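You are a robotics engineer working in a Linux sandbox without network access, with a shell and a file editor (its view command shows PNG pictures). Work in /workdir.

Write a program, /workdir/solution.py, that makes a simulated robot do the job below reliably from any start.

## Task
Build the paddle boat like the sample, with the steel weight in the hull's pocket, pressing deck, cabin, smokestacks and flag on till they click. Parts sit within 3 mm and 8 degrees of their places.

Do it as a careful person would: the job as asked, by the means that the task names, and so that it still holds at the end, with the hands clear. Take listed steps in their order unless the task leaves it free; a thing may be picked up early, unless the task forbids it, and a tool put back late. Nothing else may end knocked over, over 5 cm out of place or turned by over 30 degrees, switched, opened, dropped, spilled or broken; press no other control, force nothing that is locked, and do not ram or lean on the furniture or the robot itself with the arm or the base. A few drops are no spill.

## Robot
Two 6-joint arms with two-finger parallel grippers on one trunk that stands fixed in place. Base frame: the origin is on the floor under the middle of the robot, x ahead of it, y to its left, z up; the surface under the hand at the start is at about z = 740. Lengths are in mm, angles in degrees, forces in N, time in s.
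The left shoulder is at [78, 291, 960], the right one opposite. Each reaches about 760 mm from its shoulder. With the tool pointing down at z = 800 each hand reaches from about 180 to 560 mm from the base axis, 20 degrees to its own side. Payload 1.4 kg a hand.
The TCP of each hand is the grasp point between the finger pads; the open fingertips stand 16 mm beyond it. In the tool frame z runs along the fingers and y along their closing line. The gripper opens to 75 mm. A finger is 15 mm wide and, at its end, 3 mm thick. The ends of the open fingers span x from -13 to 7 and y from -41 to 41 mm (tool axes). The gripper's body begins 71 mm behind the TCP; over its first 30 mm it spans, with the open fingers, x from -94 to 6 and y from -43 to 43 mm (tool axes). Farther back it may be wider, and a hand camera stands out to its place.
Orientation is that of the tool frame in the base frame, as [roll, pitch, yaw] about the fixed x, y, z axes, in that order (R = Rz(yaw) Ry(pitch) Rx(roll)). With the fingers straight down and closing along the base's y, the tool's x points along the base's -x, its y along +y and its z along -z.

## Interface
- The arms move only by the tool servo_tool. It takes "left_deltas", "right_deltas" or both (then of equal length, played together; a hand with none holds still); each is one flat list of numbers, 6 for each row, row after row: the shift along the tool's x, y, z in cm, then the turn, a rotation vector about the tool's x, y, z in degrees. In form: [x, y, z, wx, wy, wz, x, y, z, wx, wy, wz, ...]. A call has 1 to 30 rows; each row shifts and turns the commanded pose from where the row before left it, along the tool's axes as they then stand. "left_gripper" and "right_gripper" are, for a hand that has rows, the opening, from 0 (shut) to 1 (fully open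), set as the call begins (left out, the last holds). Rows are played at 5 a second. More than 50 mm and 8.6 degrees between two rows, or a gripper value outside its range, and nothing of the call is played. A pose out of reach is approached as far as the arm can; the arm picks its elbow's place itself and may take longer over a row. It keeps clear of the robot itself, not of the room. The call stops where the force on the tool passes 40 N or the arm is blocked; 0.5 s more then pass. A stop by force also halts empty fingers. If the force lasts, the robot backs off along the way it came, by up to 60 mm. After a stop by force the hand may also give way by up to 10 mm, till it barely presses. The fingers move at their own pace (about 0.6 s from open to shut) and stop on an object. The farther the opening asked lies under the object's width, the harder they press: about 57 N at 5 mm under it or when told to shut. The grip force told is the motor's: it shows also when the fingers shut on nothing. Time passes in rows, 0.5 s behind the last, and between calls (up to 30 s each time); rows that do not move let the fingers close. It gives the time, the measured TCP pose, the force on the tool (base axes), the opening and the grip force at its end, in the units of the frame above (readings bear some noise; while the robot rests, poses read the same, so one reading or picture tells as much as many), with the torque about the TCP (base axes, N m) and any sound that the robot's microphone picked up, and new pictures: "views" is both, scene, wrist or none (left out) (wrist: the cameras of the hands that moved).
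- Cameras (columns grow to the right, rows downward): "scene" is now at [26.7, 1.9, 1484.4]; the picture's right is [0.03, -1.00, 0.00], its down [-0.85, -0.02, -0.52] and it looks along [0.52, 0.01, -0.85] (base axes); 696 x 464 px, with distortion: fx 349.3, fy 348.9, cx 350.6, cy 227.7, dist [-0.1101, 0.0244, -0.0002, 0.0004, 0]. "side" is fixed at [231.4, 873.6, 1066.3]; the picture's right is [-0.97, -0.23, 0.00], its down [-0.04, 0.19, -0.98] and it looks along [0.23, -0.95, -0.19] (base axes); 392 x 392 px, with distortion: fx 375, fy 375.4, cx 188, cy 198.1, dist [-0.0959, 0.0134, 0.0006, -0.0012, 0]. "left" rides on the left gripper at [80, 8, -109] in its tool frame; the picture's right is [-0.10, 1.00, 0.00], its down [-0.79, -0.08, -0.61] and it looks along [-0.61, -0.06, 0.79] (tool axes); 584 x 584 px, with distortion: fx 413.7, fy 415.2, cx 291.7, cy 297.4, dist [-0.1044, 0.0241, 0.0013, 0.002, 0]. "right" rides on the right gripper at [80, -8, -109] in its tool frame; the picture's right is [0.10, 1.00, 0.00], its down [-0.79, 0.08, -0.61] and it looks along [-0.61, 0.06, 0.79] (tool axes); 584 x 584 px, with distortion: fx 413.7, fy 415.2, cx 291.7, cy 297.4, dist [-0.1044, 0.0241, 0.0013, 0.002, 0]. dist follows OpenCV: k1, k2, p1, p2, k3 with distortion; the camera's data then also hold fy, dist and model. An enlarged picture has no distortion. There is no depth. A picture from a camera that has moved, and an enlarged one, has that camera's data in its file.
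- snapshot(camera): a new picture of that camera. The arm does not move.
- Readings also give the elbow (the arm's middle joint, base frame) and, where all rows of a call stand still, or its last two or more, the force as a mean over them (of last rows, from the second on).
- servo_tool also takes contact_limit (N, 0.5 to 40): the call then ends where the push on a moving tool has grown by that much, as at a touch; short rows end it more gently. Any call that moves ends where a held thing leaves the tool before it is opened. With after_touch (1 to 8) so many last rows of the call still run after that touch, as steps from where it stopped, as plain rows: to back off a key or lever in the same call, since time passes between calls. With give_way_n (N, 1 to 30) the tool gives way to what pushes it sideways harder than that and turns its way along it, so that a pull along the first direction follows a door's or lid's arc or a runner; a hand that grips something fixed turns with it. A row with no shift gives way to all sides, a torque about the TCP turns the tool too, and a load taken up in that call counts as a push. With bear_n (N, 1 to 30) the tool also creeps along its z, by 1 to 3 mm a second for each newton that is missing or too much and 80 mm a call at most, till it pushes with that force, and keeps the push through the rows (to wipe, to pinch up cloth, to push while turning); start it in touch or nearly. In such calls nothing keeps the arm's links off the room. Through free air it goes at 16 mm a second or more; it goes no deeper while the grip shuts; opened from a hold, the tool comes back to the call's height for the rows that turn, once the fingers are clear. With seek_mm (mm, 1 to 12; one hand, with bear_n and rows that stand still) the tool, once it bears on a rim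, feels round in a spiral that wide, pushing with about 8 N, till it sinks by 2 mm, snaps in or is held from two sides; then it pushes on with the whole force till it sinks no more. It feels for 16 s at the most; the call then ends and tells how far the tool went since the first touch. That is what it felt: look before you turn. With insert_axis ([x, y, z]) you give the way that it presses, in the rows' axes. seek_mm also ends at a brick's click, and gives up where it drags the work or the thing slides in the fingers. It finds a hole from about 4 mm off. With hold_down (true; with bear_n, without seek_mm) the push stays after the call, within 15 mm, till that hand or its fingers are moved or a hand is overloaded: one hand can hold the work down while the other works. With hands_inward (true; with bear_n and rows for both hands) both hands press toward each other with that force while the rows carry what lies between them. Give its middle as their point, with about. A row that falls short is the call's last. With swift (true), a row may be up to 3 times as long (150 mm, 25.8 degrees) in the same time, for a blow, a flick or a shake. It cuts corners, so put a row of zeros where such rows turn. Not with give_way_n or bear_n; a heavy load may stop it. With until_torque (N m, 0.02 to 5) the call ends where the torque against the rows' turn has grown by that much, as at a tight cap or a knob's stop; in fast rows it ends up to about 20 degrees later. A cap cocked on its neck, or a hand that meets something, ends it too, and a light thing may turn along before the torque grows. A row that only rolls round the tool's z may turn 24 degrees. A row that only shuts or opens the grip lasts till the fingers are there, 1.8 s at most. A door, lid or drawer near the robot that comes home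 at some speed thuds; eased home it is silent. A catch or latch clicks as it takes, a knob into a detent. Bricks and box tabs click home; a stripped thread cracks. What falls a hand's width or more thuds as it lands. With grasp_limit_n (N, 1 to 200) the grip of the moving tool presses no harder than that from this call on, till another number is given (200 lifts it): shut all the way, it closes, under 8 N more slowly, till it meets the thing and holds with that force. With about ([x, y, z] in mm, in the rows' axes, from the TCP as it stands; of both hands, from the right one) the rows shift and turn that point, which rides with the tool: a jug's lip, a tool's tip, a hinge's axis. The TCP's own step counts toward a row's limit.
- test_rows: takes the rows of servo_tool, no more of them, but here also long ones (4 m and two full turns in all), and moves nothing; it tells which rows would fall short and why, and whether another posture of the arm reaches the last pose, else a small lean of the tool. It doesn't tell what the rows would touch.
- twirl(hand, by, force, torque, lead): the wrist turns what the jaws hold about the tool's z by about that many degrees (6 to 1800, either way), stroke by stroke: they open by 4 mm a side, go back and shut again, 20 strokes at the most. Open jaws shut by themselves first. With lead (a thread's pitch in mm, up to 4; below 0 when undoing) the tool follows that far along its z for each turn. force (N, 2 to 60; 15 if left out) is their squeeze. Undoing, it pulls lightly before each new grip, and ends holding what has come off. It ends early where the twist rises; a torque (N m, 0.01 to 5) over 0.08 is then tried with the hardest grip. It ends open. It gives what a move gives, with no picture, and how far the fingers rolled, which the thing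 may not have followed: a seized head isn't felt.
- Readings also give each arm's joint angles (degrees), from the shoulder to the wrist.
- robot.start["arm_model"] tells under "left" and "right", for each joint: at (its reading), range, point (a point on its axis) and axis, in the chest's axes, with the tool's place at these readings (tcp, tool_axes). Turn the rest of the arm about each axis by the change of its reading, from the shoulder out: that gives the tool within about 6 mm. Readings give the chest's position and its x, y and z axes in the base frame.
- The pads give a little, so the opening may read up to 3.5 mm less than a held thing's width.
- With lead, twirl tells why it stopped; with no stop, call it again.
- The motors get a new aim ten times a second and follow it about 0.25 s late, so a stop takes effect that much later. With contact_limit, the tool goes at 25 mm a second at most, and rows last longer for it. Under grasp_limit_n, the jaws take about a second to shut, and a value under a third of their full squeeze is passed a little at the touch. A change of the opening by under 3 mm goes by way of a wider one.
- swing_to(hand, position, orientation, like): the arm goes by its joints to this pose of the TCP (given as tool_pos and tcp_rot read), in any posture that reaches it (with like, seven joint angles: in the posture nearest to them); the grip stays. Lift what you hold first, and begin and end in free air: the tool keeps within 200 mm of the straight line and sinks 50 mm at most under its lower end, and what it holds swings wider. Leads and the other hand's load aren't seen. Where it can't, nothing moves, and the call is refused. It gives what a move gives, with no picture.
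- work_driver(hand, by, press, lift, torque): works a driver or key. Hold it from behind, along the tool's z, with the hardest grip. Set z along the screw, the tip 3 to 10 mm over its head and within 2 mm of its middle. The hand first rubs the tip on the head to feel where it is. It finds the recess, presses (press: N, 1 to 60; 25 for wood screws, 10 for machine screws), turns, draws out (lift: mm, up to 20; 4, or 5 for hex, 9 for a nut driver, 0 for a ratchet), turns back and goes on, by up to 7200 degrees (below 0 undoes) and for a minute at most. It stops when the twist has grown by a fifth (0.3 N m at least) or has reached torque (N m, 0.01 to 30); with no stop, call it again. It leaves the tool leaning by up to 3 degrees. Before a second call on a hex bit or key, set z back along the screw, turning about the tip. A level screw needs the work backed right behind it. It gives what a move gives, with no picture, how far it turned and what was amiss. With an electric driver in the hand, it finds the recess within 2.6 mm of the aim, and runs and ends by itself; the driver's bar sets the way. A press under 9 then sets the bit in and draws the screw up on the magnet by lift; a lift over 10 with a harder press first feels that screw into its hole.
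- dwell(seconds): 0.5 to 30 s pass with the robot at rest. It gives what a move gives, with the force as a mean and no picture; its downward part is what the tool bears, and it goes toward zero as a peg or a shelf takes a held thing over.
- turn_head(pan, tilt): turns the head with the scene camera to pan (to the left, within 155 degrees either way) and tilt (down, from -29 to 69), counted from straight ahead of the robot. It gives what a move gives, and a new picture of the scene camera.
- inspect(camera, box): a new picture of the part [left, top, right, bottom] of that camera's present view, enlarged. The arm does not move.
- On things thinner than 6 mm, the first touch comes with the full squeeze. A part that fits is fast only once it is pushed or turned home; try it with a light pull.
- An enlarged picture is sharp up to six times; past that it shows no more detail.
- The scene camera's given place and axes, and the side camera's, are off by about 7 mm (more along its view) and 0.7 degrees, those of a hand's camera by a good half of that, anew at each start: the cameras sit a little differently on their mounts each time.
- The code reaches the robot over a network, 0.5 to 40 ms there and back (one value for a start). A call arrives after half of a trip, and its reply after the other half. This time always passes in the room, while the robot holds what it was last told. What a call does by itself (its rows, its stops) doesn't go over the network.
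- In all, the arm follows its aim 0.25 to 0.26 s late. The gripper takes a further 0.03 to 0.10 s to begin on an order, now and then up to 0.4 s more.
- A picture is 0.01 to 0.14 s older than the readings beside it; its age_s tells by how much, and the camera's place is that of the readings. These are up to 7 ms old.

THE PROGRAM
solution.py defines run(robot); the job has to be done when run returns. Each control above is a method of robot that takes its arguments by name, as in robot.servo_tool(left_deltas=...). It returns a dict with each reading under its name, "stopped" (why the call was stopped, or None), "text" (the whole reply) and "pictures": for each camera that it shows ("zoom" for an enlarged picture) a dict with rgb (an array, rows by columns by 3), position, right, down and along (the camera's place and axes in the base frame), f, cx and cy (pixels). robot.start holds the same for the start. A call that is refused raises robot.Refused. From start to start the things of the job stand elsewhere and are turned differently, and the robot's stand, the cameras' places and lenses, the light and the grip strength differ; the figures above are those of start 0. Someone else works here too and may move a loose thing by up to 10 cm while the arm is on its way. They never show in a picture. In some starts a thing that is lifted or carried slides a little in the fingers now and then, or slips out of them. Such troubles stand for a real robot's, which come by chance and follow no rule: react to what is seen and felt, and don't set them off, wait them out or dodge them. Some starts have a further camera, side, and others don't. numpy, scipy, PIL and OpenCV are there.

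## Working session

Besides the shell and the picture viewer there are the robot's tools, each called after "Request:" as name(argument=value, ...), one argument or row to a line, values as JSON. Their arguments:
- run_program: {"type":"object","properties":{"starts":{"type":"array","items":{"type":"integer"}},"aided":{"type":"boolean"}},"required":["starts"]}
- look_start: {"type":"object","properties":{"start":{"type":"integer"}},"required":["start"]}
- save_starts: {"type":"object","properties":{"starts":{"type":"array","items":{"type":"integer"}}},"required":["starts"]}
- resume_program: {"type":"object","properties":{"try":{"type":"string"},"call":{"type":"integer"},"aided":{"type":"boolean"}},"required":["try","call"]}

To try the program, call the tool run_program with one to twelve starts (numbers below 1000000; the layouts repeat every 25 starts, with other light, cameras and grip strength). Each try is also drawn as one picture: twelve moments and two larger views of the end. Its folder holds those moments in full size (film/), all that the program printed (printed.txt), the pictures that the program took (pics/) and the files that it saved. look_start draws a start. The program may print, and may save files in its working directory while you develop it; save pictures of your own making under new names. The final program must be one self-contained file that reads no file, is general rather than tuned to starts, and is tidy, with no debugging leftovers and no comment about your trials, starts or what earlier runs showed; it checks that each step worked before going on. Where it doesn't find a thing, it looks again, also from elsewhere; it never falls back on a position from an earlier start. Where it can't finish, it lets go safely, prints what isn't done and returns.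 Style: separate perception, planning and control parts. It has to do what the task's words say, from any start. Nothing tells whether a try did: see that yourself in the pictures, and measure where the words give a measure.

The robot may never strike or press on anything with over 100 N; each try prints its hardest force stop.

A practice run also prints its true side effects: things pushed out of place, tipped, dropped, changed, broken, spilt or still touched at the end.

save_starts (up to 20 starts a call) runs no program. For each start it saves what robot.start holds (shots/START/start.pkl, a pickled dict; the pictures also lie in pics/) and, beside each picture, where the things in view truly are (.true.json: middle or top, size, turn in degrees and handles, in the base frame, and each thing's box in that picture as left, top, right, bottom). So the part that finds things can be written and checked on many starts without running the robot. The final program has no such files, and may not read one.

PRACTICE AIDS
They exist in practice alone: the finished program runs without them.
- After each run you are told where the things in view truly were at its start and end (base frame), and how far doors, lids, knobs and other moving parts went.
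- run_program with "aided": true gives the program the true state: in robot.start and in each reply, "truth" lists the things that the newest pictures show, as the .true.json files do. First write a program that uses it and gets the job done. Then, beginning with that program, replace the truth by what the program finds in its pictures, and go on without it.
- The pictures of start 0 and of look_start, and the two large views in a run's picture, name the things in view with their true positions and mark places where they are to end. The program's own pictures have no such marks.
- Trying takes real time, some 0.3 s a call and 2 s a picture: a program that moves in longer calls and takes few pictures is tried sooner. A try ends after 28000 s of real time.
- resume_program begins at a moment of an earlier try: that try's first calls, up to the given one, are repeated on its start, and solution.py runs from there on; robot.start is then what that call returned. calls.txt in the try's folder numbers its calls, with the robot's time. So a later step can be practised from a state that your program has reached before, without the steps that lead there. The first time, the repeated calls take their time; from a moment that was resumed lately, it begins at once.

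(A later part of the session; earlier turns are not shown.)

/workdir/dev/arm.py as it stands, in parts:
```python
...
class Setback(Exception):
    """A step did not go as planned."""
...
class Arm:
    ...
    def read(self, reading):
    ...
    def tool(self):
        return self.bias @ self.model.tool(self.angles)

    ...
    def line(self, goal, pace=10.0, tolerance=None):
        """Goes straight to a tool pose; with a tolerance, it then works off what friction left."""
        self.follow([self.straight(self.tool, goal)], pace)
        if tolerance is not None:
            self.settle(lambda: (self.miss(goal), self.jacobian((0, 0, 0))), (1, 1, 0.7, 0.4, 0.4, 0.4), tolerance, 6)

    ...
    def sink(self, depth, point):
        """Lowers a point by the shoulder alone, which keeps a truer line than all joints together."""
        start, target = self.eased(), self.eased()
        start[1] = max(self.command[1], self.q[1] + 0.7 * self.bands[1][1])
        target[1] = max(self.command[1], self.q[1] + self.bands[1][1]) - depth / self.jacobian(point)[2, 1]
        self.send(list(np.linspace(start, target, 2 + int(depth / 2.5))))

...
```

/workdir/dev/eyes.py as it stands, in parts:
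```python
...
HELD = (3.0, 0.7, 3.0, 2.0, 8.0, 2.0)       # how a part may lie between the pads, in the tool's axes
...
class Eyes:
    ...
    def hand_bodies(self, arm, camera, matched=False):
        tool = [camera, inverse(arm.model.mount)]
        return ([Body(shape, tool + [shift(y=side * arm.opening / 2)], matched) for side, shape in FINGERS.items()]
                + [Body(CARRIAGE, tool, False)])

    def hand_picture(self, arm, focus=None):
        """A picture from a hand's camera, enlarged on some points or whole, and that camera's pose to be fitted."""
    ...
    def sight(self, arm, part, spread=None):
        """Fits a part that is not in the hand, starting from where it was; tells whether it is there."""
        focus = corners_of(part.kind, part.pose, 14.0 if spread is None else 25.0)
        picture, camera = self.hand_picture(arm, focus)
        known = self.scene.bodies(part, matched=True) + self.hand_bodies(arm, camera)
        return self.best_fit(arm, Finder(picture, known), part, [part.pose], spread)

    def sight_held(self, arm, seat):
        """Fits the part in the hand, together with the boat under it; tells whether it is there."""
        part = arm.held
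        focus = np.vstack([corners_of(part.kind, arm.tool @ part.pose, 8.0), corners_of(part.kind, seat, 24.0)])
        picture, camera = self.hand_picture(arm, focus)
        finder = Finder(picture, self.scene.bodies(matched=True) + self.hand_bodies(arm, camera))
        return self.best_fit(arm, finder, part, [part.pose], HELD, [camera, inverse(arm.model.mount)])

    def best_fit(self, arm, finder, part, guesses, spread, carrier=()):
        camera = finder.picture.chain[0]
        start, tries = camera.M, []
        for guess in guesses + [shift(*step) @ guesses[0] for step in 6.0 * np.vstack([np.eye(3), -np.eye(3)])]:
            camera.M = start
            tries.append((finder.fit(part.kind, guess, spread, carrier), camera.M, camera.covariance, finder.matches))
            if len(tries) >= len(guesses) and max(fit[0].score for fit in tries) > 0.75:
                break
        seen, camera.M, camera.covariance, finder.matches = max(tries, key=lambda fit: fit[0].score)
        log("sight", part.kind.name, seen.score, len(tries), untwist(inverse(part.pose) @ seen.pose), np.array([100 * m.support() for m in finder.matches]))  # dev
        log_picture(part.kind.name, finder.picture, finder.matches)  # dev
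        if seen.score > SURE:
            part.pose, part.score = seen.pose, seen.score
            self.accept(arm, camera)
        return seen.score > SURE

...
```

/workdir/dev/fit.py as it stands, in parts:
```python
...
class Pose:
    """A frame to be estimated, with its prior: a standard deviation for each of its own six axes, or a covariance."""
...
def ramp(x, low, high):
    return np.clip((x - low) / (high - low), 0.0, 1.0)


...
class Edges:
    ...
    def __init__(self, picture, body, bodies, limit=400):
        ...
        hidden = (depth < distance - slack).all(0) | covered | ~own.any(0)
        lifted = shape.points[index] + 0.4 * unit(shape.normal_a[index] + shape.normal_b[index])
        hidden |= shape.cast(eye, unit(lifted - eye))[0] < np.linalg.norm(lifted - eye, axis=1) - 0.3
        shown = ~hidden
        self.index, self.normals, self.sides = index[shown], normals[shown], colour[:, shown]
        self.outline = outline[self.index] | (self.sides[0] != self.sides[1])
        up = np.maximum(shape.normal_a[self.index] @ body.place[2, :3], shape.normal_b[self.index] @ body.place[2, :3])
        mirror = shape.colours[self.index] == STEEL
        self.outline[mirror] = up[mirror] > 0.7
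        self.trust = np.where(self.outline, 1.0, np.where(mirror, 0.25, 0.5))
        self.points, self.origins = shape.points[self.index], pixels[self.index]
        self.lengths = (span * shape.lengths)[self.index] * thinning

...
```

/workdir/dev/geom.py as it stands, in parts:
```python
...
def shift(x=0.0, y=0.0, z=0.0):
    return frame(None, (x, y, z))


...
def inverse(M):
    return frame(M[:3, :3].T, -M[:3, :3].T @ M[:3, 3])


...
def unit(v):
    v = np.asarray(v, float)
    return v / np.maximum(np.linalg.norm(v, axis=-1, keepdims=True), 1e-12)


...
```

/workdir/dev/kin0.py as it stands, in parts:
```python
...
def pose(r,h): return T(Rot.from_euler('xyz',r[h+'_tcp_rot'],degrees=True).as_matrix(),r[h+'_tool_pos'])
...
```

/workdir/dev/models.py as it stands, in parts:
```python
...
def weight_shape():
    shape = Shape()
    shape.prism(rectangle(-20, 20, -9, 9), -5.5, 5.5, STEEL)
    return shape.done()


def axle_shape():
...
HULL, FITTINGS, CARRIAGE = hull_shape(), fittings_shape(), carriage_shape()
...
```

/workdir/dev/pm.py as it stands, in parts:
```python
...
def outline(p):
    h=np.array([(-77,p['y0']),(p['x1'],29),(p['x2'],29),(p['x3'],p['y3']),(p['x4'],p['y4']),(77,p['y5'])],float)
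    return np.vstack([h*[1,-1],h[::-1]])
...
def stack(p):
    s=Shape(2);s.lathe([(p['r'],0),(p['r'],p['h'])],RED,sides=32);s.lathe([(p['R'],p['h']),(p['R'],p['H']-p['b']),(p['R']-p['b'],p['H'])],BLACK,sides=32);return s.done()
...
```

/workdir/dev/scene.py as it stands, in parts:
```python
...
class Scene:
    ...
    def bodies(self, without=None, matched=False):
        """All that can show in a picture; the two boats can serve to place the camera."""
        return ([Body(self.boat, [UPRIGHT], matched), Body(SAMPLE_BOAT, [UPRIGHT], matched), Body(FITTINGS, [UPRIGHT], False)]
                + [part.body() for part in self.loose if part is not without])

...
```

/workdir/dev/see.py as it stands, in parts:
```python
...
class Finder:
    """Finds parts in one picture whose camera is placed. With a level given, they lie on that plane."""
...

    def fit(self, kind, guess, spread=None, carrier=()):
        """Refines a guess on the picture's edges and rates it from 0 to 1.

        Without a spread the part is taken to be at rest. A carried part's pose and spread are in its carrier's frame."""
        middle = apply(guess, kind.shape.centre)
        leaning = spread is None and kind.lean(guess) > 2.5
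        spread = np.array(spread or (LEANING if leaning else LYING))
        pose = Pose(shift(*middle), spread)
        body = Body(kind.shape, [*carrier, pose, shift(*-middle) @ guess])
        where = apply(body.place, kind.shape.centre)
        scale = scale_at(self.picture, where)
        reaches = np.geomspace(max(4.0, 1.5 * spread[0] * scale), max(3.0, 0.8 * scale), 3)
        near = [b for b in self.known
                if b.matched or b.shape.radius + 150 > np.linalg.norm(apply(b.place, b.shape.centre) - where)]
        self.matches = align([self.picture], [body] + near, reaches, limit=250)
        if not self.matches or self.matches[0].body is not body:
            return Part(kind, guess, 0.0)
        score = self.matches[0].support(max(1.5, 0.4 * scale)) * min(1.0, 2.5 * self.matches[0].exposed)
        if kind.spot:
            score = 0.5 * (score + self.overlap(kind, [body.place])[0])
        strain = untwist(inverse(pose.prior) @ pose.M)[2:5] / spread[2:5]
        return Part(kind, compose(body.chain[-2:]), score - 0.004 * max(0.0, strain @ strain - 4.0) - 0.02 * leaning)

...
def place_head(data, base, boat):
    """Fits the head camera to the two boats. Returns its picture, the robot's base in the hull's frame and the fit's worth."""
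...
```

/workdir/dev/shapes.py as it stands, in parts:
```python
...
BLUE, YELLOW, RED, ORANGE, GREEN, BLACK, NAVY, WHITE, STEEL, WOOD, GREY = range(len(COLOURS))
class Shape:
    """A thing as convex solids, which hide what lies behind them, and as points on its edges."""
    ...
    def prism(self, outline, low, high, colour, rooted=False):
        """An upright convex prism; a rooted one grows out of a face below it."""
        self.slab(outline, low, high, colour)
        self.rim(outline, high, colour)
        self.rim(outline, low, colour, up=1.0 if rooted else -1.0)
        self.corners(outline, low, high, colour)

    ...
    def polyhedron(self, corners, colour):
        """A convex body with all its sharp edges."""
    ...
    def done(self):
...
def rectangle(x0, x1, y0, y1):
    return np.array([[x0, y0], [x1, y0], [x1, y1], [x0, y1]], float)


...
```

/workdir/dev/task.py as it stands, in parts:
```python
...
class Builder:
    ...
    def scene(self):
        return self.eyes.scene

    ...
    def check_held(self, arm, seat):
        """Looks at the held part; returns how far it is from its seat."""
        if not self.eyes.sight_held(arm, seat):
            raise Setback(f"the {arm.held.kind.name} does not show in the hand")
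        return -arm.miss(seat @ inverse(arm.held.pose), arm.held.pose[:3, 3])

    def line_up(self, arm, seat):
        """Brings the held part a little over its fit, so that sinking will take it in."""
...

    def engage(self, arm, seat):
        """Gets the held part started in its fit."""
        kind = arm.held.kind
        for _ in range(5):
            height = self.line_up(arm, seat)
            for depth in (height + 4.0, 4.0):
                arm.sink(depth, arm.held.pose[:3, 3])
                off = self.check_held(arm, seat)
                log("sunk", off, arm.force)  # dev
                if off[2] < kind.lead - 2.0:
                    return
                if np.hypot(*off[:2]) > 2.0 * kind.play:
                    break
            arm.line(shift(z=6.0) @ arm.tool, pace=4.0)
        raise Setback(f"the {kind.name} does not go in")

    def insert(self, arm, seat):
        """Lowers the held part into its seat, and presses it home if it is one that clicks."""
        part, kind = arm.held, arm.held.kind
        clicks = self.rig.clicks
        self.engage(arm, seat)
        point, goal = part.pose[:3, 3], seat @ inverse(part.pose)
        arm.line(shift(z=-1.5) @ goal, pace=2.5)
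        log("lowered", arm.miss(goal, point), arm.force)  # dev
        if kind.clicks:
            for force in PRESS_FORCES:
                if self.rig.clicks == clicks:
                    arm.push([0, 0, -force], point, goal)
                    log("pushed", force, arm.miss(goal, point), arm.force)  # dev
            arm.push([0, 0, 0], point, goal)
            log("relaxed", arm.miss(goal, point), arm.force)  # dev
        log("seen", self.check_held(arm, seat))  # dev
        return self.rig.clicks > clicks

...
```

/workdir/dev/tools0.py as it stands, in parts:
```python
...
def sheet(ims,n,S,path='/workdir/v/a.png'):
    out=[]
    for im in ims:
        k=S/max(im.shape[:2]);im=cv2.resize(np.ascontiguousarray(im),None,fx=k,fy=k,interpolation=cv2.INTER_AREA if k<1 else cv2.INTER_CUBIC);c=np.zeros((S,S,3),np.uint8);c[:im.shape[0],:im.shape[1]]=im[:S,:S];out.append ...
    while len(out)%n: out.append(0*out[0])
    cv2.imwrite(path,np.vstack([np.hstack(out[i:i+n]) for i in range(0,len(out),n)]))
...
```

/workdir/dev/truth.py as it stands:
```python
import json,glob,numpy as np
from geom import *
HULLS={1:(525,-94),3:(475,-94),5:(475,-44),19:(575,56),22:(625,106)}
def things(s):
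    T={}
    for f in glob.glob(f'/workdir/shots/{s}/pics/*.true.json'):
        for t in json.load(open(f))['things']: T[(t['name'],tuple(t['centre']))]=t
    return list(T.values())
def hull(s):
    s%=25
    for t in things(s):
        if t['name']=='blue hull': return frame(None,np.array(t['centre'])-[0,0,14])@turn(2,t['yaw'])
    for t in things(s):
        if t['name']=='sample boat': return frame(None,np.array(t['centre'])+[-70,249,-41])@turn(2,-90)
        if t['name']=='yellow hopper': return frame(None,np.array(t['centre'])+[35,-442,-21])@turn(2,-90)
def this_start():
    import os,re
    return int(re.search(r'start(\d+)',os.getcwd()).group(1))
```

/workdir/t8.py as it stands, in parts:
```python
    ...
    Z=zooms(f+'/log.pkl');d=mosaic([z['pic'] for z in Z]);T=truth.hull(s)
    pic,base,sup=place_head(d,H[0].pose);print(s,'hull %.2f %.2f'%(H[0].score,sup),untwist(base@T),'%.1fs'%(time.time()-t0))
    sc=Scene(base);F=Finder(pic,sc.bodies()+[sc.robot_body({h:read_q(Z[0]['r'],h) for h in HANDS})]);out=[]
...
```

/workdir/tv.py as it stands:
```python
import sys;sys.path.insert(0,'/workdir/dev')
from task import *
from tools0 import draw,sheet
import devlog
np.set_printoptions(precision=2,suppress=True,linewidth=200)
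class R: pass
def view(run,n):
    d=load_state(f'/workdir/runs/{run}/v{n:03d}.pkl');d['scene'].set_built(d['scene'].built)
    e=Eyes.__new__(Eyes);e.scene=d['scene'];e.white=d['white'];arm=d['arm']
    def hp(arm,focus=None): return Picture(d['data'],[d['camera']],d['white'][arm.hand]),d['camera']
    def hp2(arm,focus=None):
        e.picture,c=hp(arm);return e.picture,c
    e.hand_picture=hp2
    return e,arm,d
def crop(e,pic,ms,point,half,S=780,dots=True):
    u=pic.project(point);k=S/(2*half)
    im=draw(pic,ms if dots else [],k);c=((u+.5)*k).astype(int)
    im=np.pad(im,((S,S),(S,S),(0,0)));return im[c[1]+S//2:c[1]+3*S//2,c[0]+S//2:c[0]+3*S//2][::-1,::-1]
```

View /workdir/v/a.png

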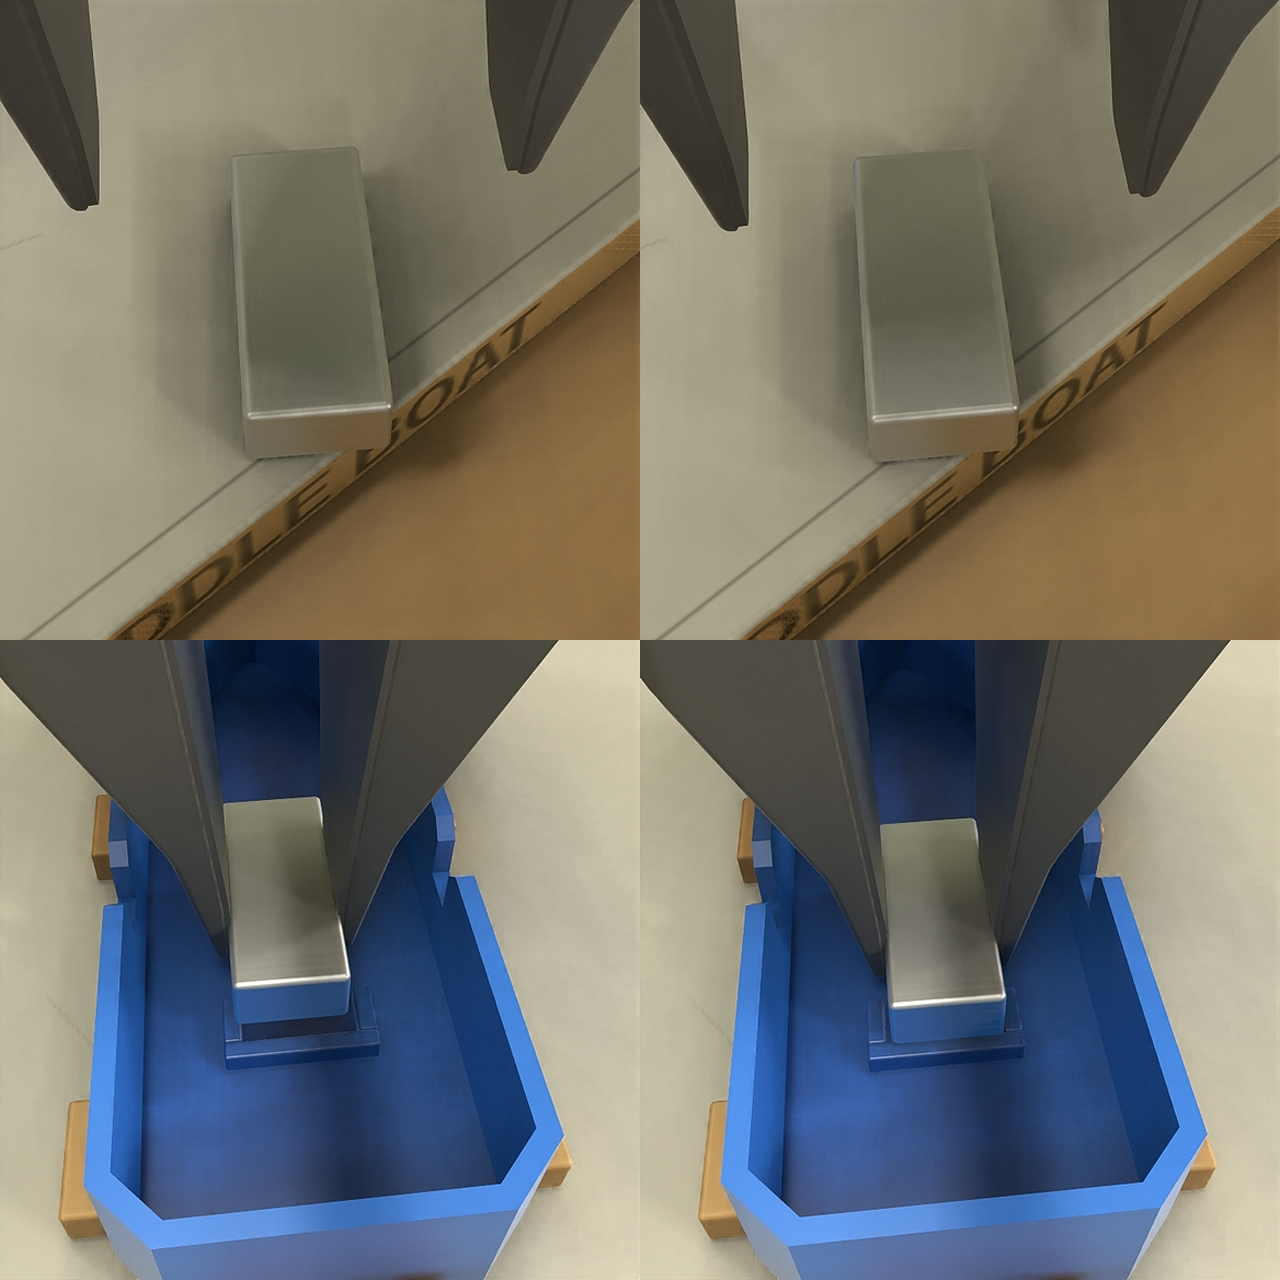

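```bash
cd /workdir; python - <<'E'
import re
p='dev/models.py';s=open(p).read()
s=s.replace('''    shape = Shape()
    shape.prism(rectangle(-20, 20, -9, 9), -5.5, 5.5, STEEL)
    return shape.done()
''','''    shape = Shape()
    corners = np.array([(x, y, z) for x in (-1, 1) for y in (-1, 1) for z in (-1, 1)])
    shape.polyhedron(np.vstack([corners * ((20, 9, 5.5) - 0.6 * bevel) for bevel in 1 - np.eye(3)]), STEEL)
    return shape.done()
''')
open(p,'w').write(s)
p='t8.py';s=open(p).read()
s=s.replace("place_head(d,H[0].pose)","place_head(d,inverse(H[0].pose),HULL)")
open(p,'w').write(s)
E
python t8.py runs/008_* 2>&1 | cut -c1-420
```

```text
26 hull 0.91 0.95 [ 5.22 -0.34  0.02  0.15 -0.04 -0.05] 1.6s
    cabin 0.82 e[1 1 0] y0 t0/0 0.6s |  axle 0.84 e[-1  0  0] y0 t0/170 0.3s | stack 0.88 e[0 0 0] y0 t0/0 0.5s | stack 0.87 e[ 0 -1  0] y0 t0/0 0.5s |  ring 0.87 e[0 1 0] y0 t0/0 0.1s | flag 0.80 e[0 0 0] y-1 t0/0 0.7s | deck 0.94 e[0 0 0] y0 t0/0 0.8s | eight 0.98 e[ 0 -1  0] y-0 t26/21 0.7s
27 hull 0.91 0.87 [-1.95 -9.83  0.07 -0.05  0.06  0.17] 1.6s
    cabin 0.81 e[0 1 0] y-0 t0/0 0.5s |  axle 0.86 e[-2 -1  0] y179 t10/13 0.2s | stack 0.74 e[0 0 0] y-0 t0/0 0.2s | MISS smokestack |  ring 0.83 e[0 1 0] y-0 t0/0 0.1s | flag 0.82 e[0 0 0] y-1 t0/0 0.6s | deck 0.95 e[ 1 -1  0] y0 t1/0 0.9s | eight 0.80 e[-4  1  3] y2 t23/21 0.6s
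28 hull 0.92 0.95 [-4.64  1.6  -0.11  0.13  0.06  0.78] 1.6s
    cabin 0.76 e[0 0 0] y0 t0/0 0.8s |  axle 0.97 e[0 0 0] y0 t0/0 0.3s | stack 0.88 e[0 0 0] y0 t0/0 0.5s | stack 0.84 e[0 1 0] y-0 t0/0 0.5s |  ring 0.85 e[0 0 0] y0 t0/0 0.1s | flag 0.85 e[-1  0  0] y0 t0/0 0.5s | deck 0.90 e[-3  0  3] y-1 t20/22 1.0s | eight 0.98 e[-1  0  0] y0 t0/0 0.8s
38 hull 0.92 0.91 [-8.98 -1.74 -0.54  0.22 -0.    0.65] 1.5s
    cabin 0.86 e[0 0 0] y-0 t0/0 0.7s |  axle 0.93 e[0 0 0] y-0 t0/0 0.2s | stack 0.85 e[0 0 0] y-0 t0/0 0.7s | MISS smokestack |  ring 0.87 e[0 1 0] y0 t0/0 0.1s | flag 0.84 e[0 1 0] y2 t0/0 0.5s | deck 0.89 e[1 0 0] y0 t0/0 0.9s | eight 0.95 e[-1 -1  0] y0 t0/0 0.7s
40 hull 0.92 0.91 [ 5.95  5.43 -0.25  0.16  0.09 -0.17] 1.2s
    cabin 0.91 e[0 0 0] y0 t1/0 0.5s |  axle 0.86 e[-1  0  0] y0 t0/0 0.1s | stack 0.86 e[0 0 0] y0 t0/0 0.5s | stack 0.84 e[1 1 0] y0 t0/0 0.5s |  ring 0.85 e[0 2 0] y-0 t0/0 0.1s | flag 0.88 e[-1  0  0] y1 t0/0 0.4s | deck 0.94 e[1 0 0] y-1 t0/0 0.9s | eight 0.91 e[-1 -1  0] y0 t0/0 0.7s
41 hull 0.89 0.92 [-1.09  0.98 -0.18  0.06  0.05  0.75] 1.2s
    cabin 0.78 e[0 0 0] y-0 t0/0 0.7s |  axle 0.77 e[ 0 -1  0] y0 t0/0 0.3s | stack 0.89 e[0 1 0] y0 t0/0 0.7s | stack 0.88 e[0 0 0] y-0 t0/0 0.7s |  ring 0.86 e[ 0 -1  0] y0 t0/0 0.1s | flag 0.85 e[0 0 0] y-0 t0/0 0.4s | deck 0.88 e[0 0 0] y-0 t0/0 0.8s | eight 0.96 e[-1 -1  0] y-0 t90/90 0.8s
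43 hull 0.93 0.95 [ 3.47  9.92 -0.19  0.19  0.11 -0.15] 1.2s
    cabin 0.88 e[ 0 -1  0] y-0 t0/0 0.6s |  axle 0.91 e[ 0 -1 -1] y180 t9/9 0.2s | stack 0.89 e[0 1 0] y0 t0/0 0.9s | stack 0.82 e[0 0 0] y0 t0/0 0.9s |  ring 0.77 e[0 0 0] y-0 t0/0 0.1s | flag 0.96 e[-1  1  0] y1 t0/0 0.6s | deck 0.89 e[-1  0  0] y-1 t18/19 0.9s | eight 0.97 e[ 0 -1  0] y-0 t90/90 0.7s
44 hull 0.92 0.96 [-10.03  18.44  -0.54   0.29   0.09   0.71] 1.7s
    cabin 0.86 e[ 0 -1  0] y1 t0/0 0.5s |  axle 0.95 e[ 0 -1  0] y-0 t0/0 0.3s | stack 0.91 e[0 0 0] y-0 t0/0 0.8s | stack 0.89 e[0 0 0] y0 t88/87 0.8s |  ring 0.88 e[0 1 0] y0 t0/0 0.1s | flag 0.87 e[-1  0  0] y-0 t0/0 0.4s | deck 0.95 e[1 0 0] y-0 t0/0 0.9s | eight 0.95 e[-1  0  0] y0 t0/0 0.7s
47 hull 0.93 0.98 [ 0.37 -6.2   0.25  0.26  0.02 -0.31] 1.3s
    cabin 0.85 e[0 0 0] y0 t0/0 0.6s |  axle 0.95 e[ 0 -1  0] y-180 t0/0 0.3s | stack 0.92 e[-1  1  0] y0 t0/0 0.6s | stack 0.87 e[0 0 0] y-0 t0/0 0.6s |  ring 0.89 e[-1  0  0] y0 t0/0 0.1s | flag 0.85 e[0 0 0] y1 t0/0 0.5s | deck 0.87 e[2 1 0] y0 t0/0 0.9s | eight 0.99 e[-1 -1  0] y-0 t0/0 0.7s
```

```bash
cd /workdir; python - <<'E'
p='dev/plan.py';s=open(p).read()
s+='''

class Aim:
    """Where to try a fit next. The camera may misjudge its place, mostly along the view; each miss narrows that down."""

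    def __init__(self, view, play):
        self.spots = np.stack(np.meshgrid(*[np.linspace(-3.0, 3.0, 31)] * 2), -1).reshape(-1, 2)
        along = self.spots @ unit(view[:2])
        self.odds = (1 + along ** 2 / 1.8 + ((self.spots ** 2).sum(1) - along ** 2) / 0.6) ** -2.5
        self.play = play

    def chances(self, spot, blur):
        return ramp(np.linalg.norm(self.spots - spot, ord=4, axis=1), self.play + blur, self.play - blur)

    def best(self):
        return max(self.spots, key=lambda spot: self.odds @ self.chances(spot, 0.6))

    def missed(self, spot):
        self.odds = self.odds * (1 - 0.85 * self.chances(spot, 0.3))
'''
open(p,'w').write(s)
p='dev/task.py';s=open(p).read()
a=s.index('    def engage(');b=s.index('    def insert(')
s=s[:a]+'''    def engage(self, arm, seat):
        """Gets the held part started in its fit; returns the seat as it was felt."""
        kind = arm.held.kind
        aim = Aim(seat[:3, 3] - (arm.tool @ arm.model.mount)[:3, 3], kind.play)
        for _ in range(10):
            height = self.line_up(arm, shift(*aim.best()) @ seat)
            for depth in (height + 4.0, 4.0):
                arm.sink(depth, arm.held.pose[:3, 3])
                off = self.check_held(arm, seat)
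                log("sunk", aim.best(), off, arm.force)  # dev
                if off[2] < kind.lead - 2.0:
                    return shift(*off[:2]) @ seat
                if np.linalg.norm(off[:2] - aim.best()) > 2.0 * kind.play:
                    break
            aim.missed(off[:2])
            arm.line(shift(z=6.0) @ arm.tool, pace=4.0)
        raise Setback(f"the {kind.name} does not go in")

'''+s[b:]
s=s.replace('''        self.engage(arm, seat)
        point, goal = part.pose[:3, 3], seat @ inverse(part.pose)
''','''        goal = self.engage(arm, seat) @ inverse(part.pose)
        point = part.pose[:3, 3]
''')
open(p,'w').write(s)
E
cp dev_solution.py solution.py; cat solution.py
```

```text
import sys;sys.path.insert(0,'/workdir/dev')
from task import *
RESUME=None
def run(robot):
    b=Builder(robot)
    if RESUME: resume(b,'/workdir/runs/'+RESUME)
    b.build()
```

Request:
run_program(
  starts=[0],
)

```text
start 0: the program crashed; ended at 67 s after 34 calls; force stops 0; side effects: none; picture: runs/015_start0/film.png
truly, at the start (base frame, mm): steel weight middle [358.0, 34.0, 757.0], turned -34.0 degrees; paddle wheel axle middle [408.0, 253.0, 770.0], turned 130.0 degrees; orange life ring middle [375.0, 105.0, 757.0], turned -118.0 degrees; white deck middle [591.0, 246.0, 764.0], turned -102.0 degrees; yellow cabin middle [465.0, 232.0, 768.0], turned -85.0 degrees; red smokestack middle [342.0, -89.0, 765.0], turned 144.0 degrees; red smokestack middle [466.0, -278.0, 765.0], turned -60.0 degrees; green flag middle [392.0, -266.0, 775.0], turned 78.0 degrees; blue hull middle [475.0, 56.0, 766.0], turned -90.0 degrees; boat work board middle [468.0, 50.0, 750.0], turned -90.0 degrees; sample boat middle [545.0, -193.0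, 793.0], turned -90.0 degrees; red pennant middle [370.0, 495.0, 782.0], turned -90.0 degrees; yellow hopper middle [440.0, 498.0, 773.0], turned -90.0 degrees
truly, at the end (base frame, mm): steel weight middle [358.0, 34.0, 757.0], turned -34.0 degrees; paddle wheel axle middle [408.0, 253.0, 770.0], turned 130.0 degrees; orange life ring middle [375.0, 105.0, 757.0], turned -118.0 degrees; white deck middle [591.0, 246.0, 764.0], turned -102.0 degrees; yellow cabin middle [465.0, 232.0, 768.0], turned -85.0 degrees; red smokestack middle [342.0, -89.0, 765.0], turned 144.0 degrees; red smokestack middle [466.0, -278.0, 765.0], turned -60.0 degrees; green flag middle [392.0, -266.0, 775.0], turned 78.0 degrees; boat work board middle [468.0, 50.0, 750.0], turned -90.0 degrees; blue hull middle [475.0, 56.0, 766.0], turned -90.0 degrees; sample boat middle [545.0, -193.0, 793.0], turned -90.0 degrees
steel weight: stopped in row 1 (left hand): the held thing left the tool; the commanded pose is now the measured one
Traceback (most recent call last):
  File "/workdir/dev/task.py", line 223, in mount
    if self.place(transfer):
       ~~~~~~~~~~^^^^^^^^^^
  File "/workdir/dev/task.py", line 196, in place
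    self.travel(arm, arm.joints(shift(z=height) @ seat @ inverse(arm.held.pose)), pace=25.0)
    ~~~~~~~~~~~^^^^^^^^^^^^^^^^^^^^^^^^^^^^^^^^^^^^^^^^^^^^^^^^^^^^^^^^^^^^^^^^^^^^^^^^^^^^^
  File "/workdir/dev/task.py", line 38, in travel
    arm.follow(Space(self.scene, self.arms).route(arm, goal, width, arm.held), pace, opening)
    ~~~~~~~~~~^^^^^^^^^^^^^^^^^^^^^^^^^^^^^^^^^^^^^^^^^^^^^^^^^^^^^^^^^^^^^^^^^^^^^^^^^^^^^^^
  File "/workdir/dev/arm.py", line 115, in follow
    self.send(commands, opening, rest)
    ~~~~~~~~~^^^^^^^^^^^^^^^^^^^^^^^^^
  File "/workdir/dev/arm.py", line 92, in send
    raise Setback(reply["stopped"] or "a row was out of reach")
arm.Setback: stopped in row 1 (left hand): the held thing left the tool; the commanded pose is now the measured one

During handling of the above exception, another exception occurred:

Traceback (most recent call last):
  File "solution.py", line 7, in run
    b.build()
    ~~~~~~~^^
  File "/workdir/dev/task.py", line 235, in build
    if not self.mount(kind, seat):
           ~~~~~~~~~~^^^^^^^^^^^^
  File "/workdir/dev/task.py", line 228, in mount
    self.recover()
    ~~~~~~~~~~~~^^
  File "/workdir/dev/task.py", line 213, in recover
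    raise RuntimeError("holding")
RuntimeError: holding
```

```bash
cd /workdir; tail -25 runs/015_start0/log.txt; tail -8 runs/015_start0/calls.txt | cut -c1-400
```

```text
 16    28 calibrated left 3 [-0.1  0.2  0.2  4.1 -0.9 -1.4 20.8 -0.9 -4.4  0.1 -1.   0.3  0.  -0.   0.   0.1 -0.1 -0.1]
 19    37 >> taken
 19    37 mount [-0.6  0.  -2.5 -0.1 -0.2 -0.2] [97.  98.2]
 19    37 boats 0.78 [954.9]
 19    37   camera [-9.5  1.8  4.   0.3  1.4 -3.1]
 21    42 >> taken
 21    42 boats 0.89 [1348.8]
 21    42   camera [-2.1  0.  -1.4 -0.   0.2  0.1]
 23    49 >> taken
 23    49 boats 0.86 [1244.3]
 23    49   camera [ 1.2 -0.8 -0.6 -0.1  0.1  0. ]
 23    49 calibrated right 3 [ 0.   0.1  0.3 -0.9  0.7 -3.1  3.   1.4  1.1 -0.1 -1.   0.2 -0.1 -0.  -0.3  0.   0.   0. ]
 23    49 checkpoint cpu 9
 23    49 PLAN steel weight left 0.59 final True w 18 42.00 34.00 [  22.2 -117.5    5.4] tilt [4.8 5. ]
 26    58 sight steel weight 0.83 4 [-0.4 -1.2  5.  -0.3  1.7 -0.9] [55.5]
 26    58   camera [-0.4  1.1 -1.2 -0.2 -0.  -0. ]
 28    60 sight steel weight 0.79 1 [-0.3  0.3 -0.3 -0.5  0.7 -0.6] [60.6]
 28    60   camera [-0.1  0.3 -0.3 -0.1  0.   0. ]
 29    62     nudge [ 1.1  0.5  1.6 -0.1 -0.4 -0.1] [-0.3  0.6  0.5 -0.3 -0.7 -0.6]
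 30    62     nudge [ 0.8  0.8  1.7 -0.1 -0.3 -0.7] [-0.2 -0.9  0.   0.1 -0.3  0.1]
 31    63     nudge [ 0.4  0.4  0.6 -0.2 -0.2 -0.7] [-0.  -1.  -0.  -0.  -0.1  0. ]
 31    63   settle 2 [ 0.4  0.4  0.6 -0.2 -0.2 -0.7]
 32    64 gripped 17.10 18
 34    67 >> stopped in row 1 (left hand): the held thing left the tool; the commanded pose is now the measured one
 34    67 SETBACK stopped in row 1 (left hand): the held thing left the tool; the commanded pose is now the measured one
27 59.5 s servo_tool
28 59.5 s inspect
29 61.5 s servo_tool
30 62.4 s servo_tool
31 63.3 s servo_tool
32 64.2 s servo_tool
33 65.7 s servo_tool
34 66.6 s servo_tool
```

View /workdir/runs/015_start0/film.png

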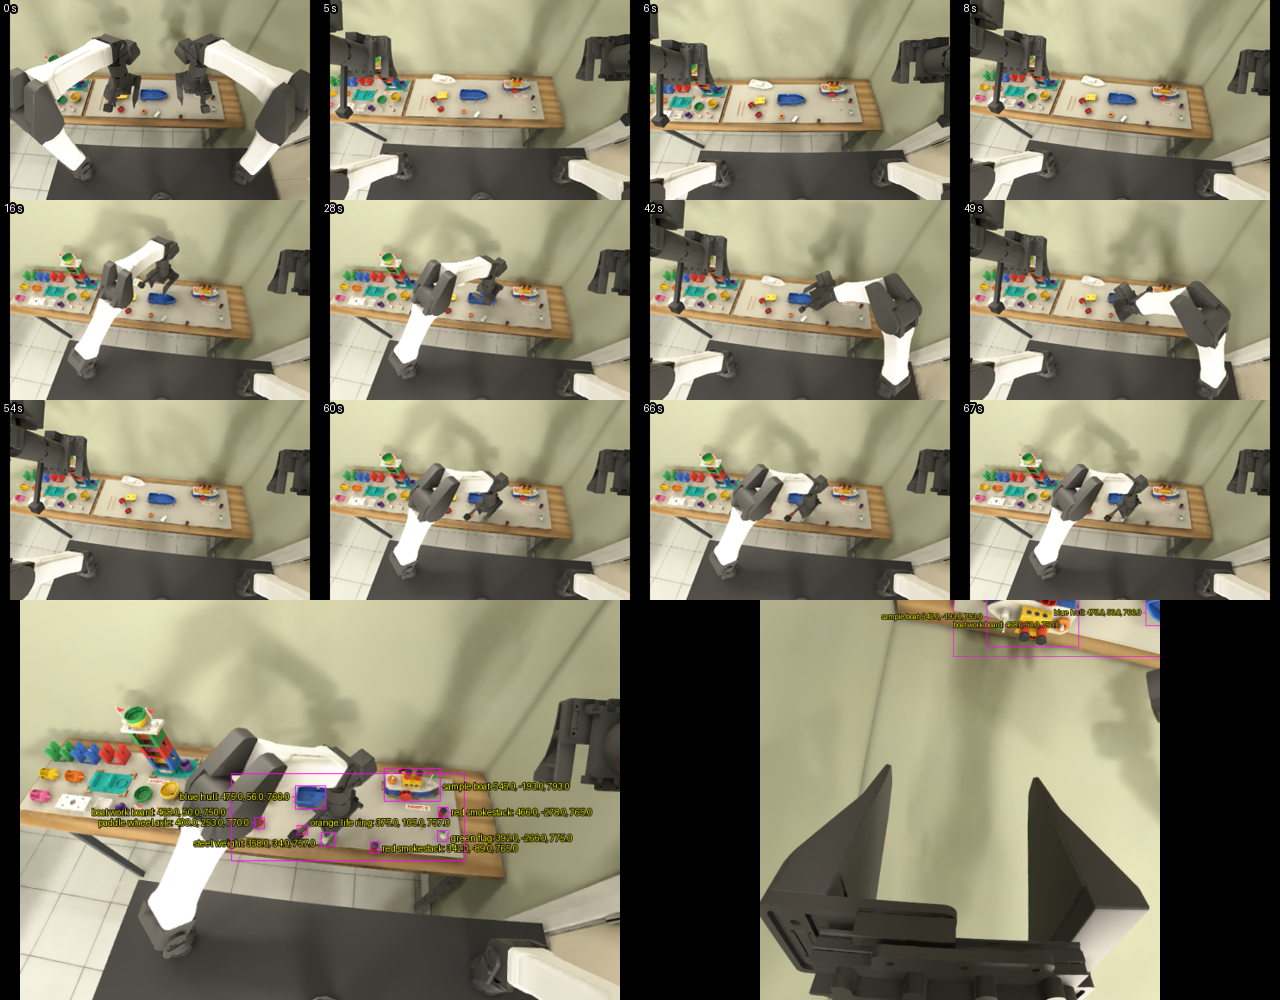

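```bash
cd /workdir; cat > t12.py <<'E'
from tv import *
ims=[]
for run,n in (('015_start0',26),('015_start0',28),('014_start0',26),('014_start0',28)):
    e,arm,d=view(run,n)
    part=[p for p in e.scene.loose if p.kind is WEIGHT][0]
    print(part.middle)
    pic,cam=e.hand_picture(arm);F=Finder(pic,e.scene.bodies(part,True)+e.hand_bodies(arm,cam))
    e.best_fit(arm,F,part,[part.pose],None);print(part.middle)
    ims.append(crop(e,pic,F.matches,part.middle,190,640))
sheet(ims,2,640)
E
python t12.py
```

```text
[  22.2  -117.47    5.42]
  0     0 sight steel weight 0.83 4 [-0.45 -1.21  4.97 -0.26  1.7  -0.92] [55.53]
  0     0   camera [-0.36  1.11 -1.24 -0.2  -0.03 -0.04]
[  22.94 -118.5    10.4 ]
[  22.94 -118.5    10.4 ]
  0     0 sight steel weight 0.79 1 [-0.34  0.25 -0.31 -0.53  0.65 -0.6 ] [60.63]
  0     0   camera [-0.14  0.26 -0.26 -0.06  0.02  0.02]
[  22.54 -118.64   10.1 ]
[  21.95 -116.7     5.47]
  0     0 sight steel weight 0.76 7 [ 2.53 -1.16 -5.17  0.12 -1.33 -0.2 ] [68.31]
  0     0   camera [ 0.5  -1.02  0.78  0.17  0.04  0.04]
[  24.33 -115.27    0.29]
[  23.59 -116.92    5.21]
  0     0 sight steel weight 0.77 1 [ 0.11  0.14  0.03 -0.04  0.04 -0.17] [64.81]
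  0     0   camera [-0.01 -0.03  0.02  0.    0.    0.  ]
[  23.54 -116.75    5.23]
```

View /workdir/v/a.png

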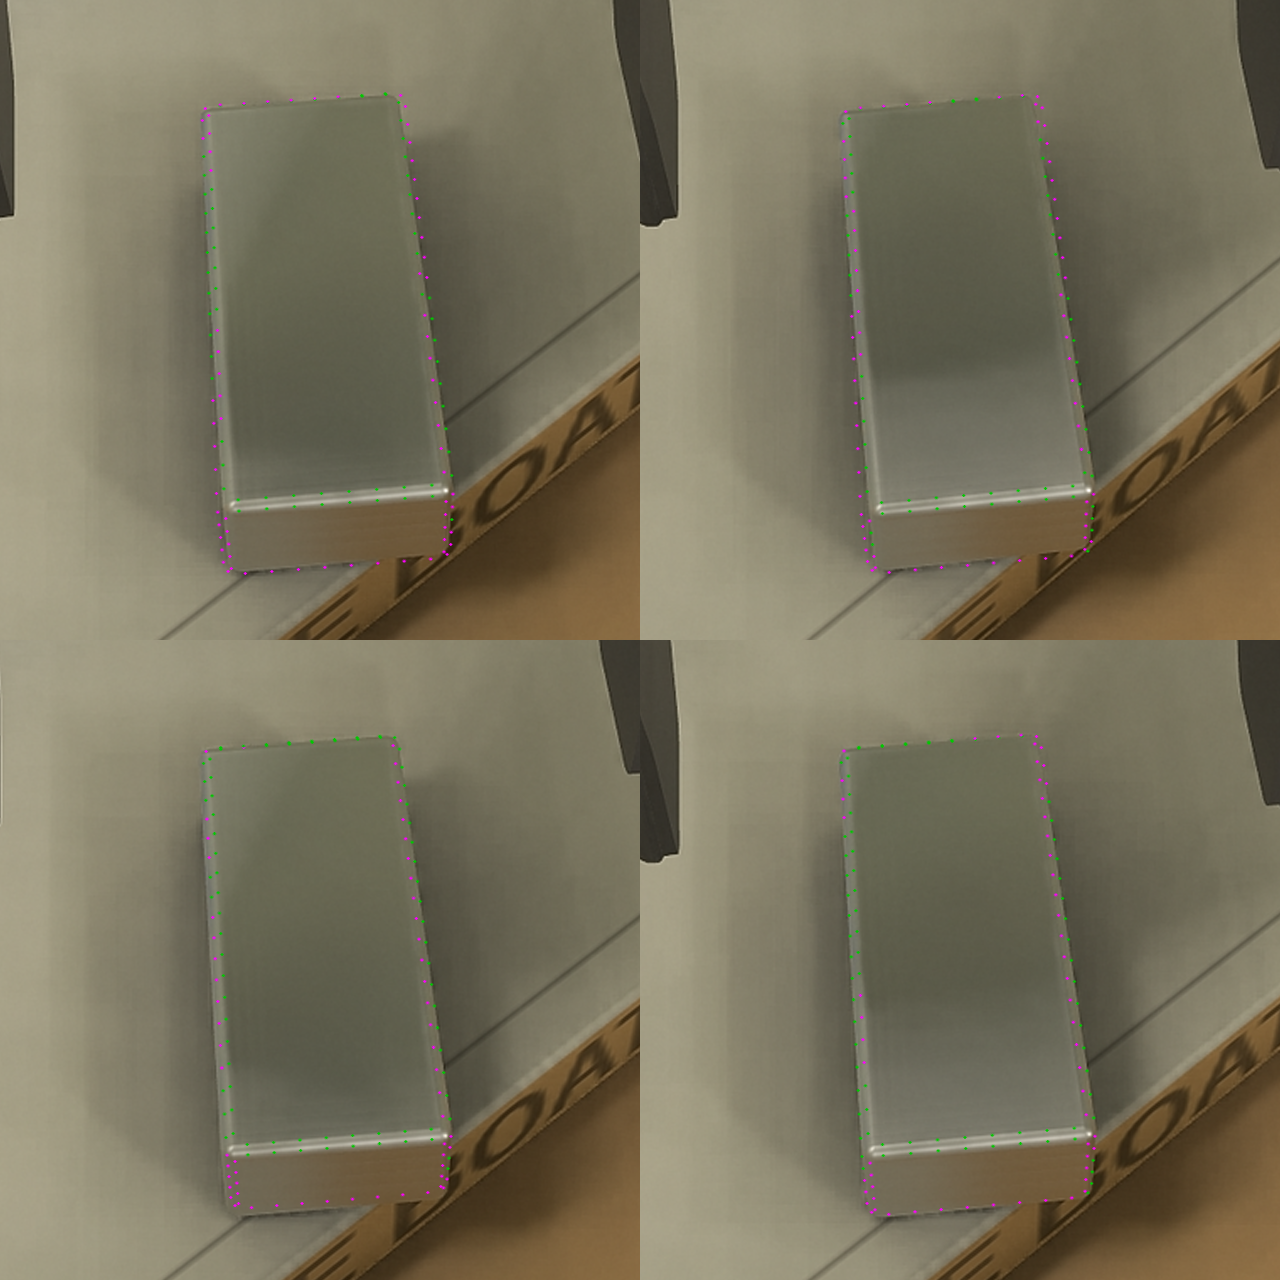

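```bash
cd /workdir; python - <<'E'
p='dev/fit.py';s=open(p).read()
s=s.replace('''        self.outline[mirror] = up[mirror] > 0.7
        self.trust = np.where(self.outline, 1.0, np.where(mirror, 0.25, 0.5))
''','''        self.trust = np.where(mirror, np.where(up > 0.7, 1.0, 0.25), np.where(self.outline, 1.0, 0.5))
        self.outline &= ~mirror | (up > 0.7)
''')
open(p,'w').write(s)
p='dev/see.py';s=open(p).read()
s=s.replace("def fit(self, kind, guess, spread=None, carrier=()):","def fit(self, kind, guess, spread=None, carrier=(), aside=(0, 0, 0)):")
s=s.replace("""        pose = Pose(shift(*middle), spread)
""","""        pose = Pose(shift(*middle), spread)
        pose.M = shift(*(middle + aside))
""")
open(p,'w').write(s)
p='dev/eyes.py';s=open(p).read()
a=s.index('    def best_fit(');b=s.index('        seen, camera.M')
s=s[:a]+'''    def best_fit(self, arm, finder, part, spread, carrier=()):
        camera = finder.picture.chain[0]
        start, tries = camera.M, []
        for aside in 6.0 * np.vstack([np.zeros(3), np.eye(3), -np.eye(3)]):
            camera.M = start
            tries.append((finder.fit(part.kind, part.pose, spread, carrier, aside), camera.M, camera.covariance, finder.matches))
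            if tries[-1][0].score > 0.75:
                break
'''+s[b:]
s=s.replace("part, [part.pose], spread)","part, spread)").replace("part, [part.pose], HELD,","part, HELD,")
open(p,'w').write(s)
E
cat > t12.py <<'E'
from tv import *
import glob
for f in sorted(glob.glob('runs/01*/o*steel*.jpg')):
    run=f.split('/')[1];n=int(f.split('/o')[1][:3])
    try: e,arm,d=view(run,n)
    except Exception as x: continue
    import eyes;eyes.log=lambda *a:None
    if arm.held is None:
        part=[p for p in e.scene.loose if p.kind is WEIGHT]
        if not part: continue
        part=part[0];ok=e.sight(arm,part);print(run,n,'loose',ok,'%.2f'%part.score,part.middle)
    else:
        ok=e.sight_held(arm,BUILD_ORDER[0][1]);print(run,n,'held',ok,'%.2f'%arm.held.score,(arm.tool@arm.held.pose)[:3,3]-BUILD_ORDER[0][1][:3,3],arm.held.pose[:3,3])
E
python t12.py;python t8.py runs/008_* 2>&1 | grep -o "eight.*"
```

```text
014_start0 26 loose True 0.94 [  23.44 -116.88    5.46]
014_start0 28 loose True 0.90 [  23.54 -116.75    5.23]
014_start0 33 held True 0.99 [ 1.34 -0.45 22.75] [-2.19 -0.23 12.49]
014_start0 37 held True 0.99 [0.64 1.24 7.78] [-2.17 -0.26 12.48]
014_start0 39 held True 1.00 [-0.55 -0.52  4.05] [-2.15 -0.27 12.49]
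014_start0 41 held True 1.00 [-0.57 -0.5   4.02] [-2.15 -0.25 12.48]
014_start0 45 held True 1.00 [-0.14  0.44  4.89] [-2.18 -0.27 12.52]
014_start0 47 held True 1.00 [-0.14  0.17  3.96] [-2.21 -0.26 12.57]
014_start0 49 held True 1.00 [-0.18  0.18  3.95] [-2.21 -0.24 12.55]
014_start0 52 held True 0.99 [0.14 0.75 6.81] [-2.19 -0.29 12.55]
014_start0 54 held True 1.00 [0.34 0.89 3.92] [-2.2  -0.26 12.55]
014_start0 57 held True 1.00 [0.49 1.15 6.93] [-2.16 -0.27 12.51]
014_start0 59 held True 0.99 [-0.21 -0.14  3.86] [-2.22 -0.24 12.6 ]
014_start0 61 held True 0.99 [-0.22 -0.14  3.81] [-2.23 -0.29 12.62]
014_start0 65 held True 1.00 [0.63 0.94 7.3 ] [-2.17 -0.27 12.53]
014_start0 67 held True 1.00 [-0.16 -0.66  3.88] [-2.19 -0.26 12.57]
014_start0 69 held True 1.00 [-0.16 -0.67  3.79] [-2.24 -0.29 12.63]
015_start0 26 loose True 0.93 [  23.29 -116.97    5.37]
015_start0 28 loose True 0.76 [  22.54 -118.64   10.1 ]
eight 0.98 e[ 0 -1  0] y-0 t26/21 0.6s
eight 0.98 e[-371 -326    5] y-64 t0/21 0.7s
eight 0.99 e[-1  0  0] y0 t0/0 0.7s
eight 1.00 e[-1 -1  0] y0 t0/0 0.7s
eight 1.00 e[-1 -1  0] y0 t0/0 0.6s
eight 0.99 e[-1 -1  0] y-0 t90/90 0.7s
eight 0.99 e[ 0 -1  0] y-0 t90/90 0.7s
eight 1.00 e[-1  0  0] y0 t0/0 0.6s
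eight 0.99 e[-1 -1  0] y-0 t0/0 0.7s
```

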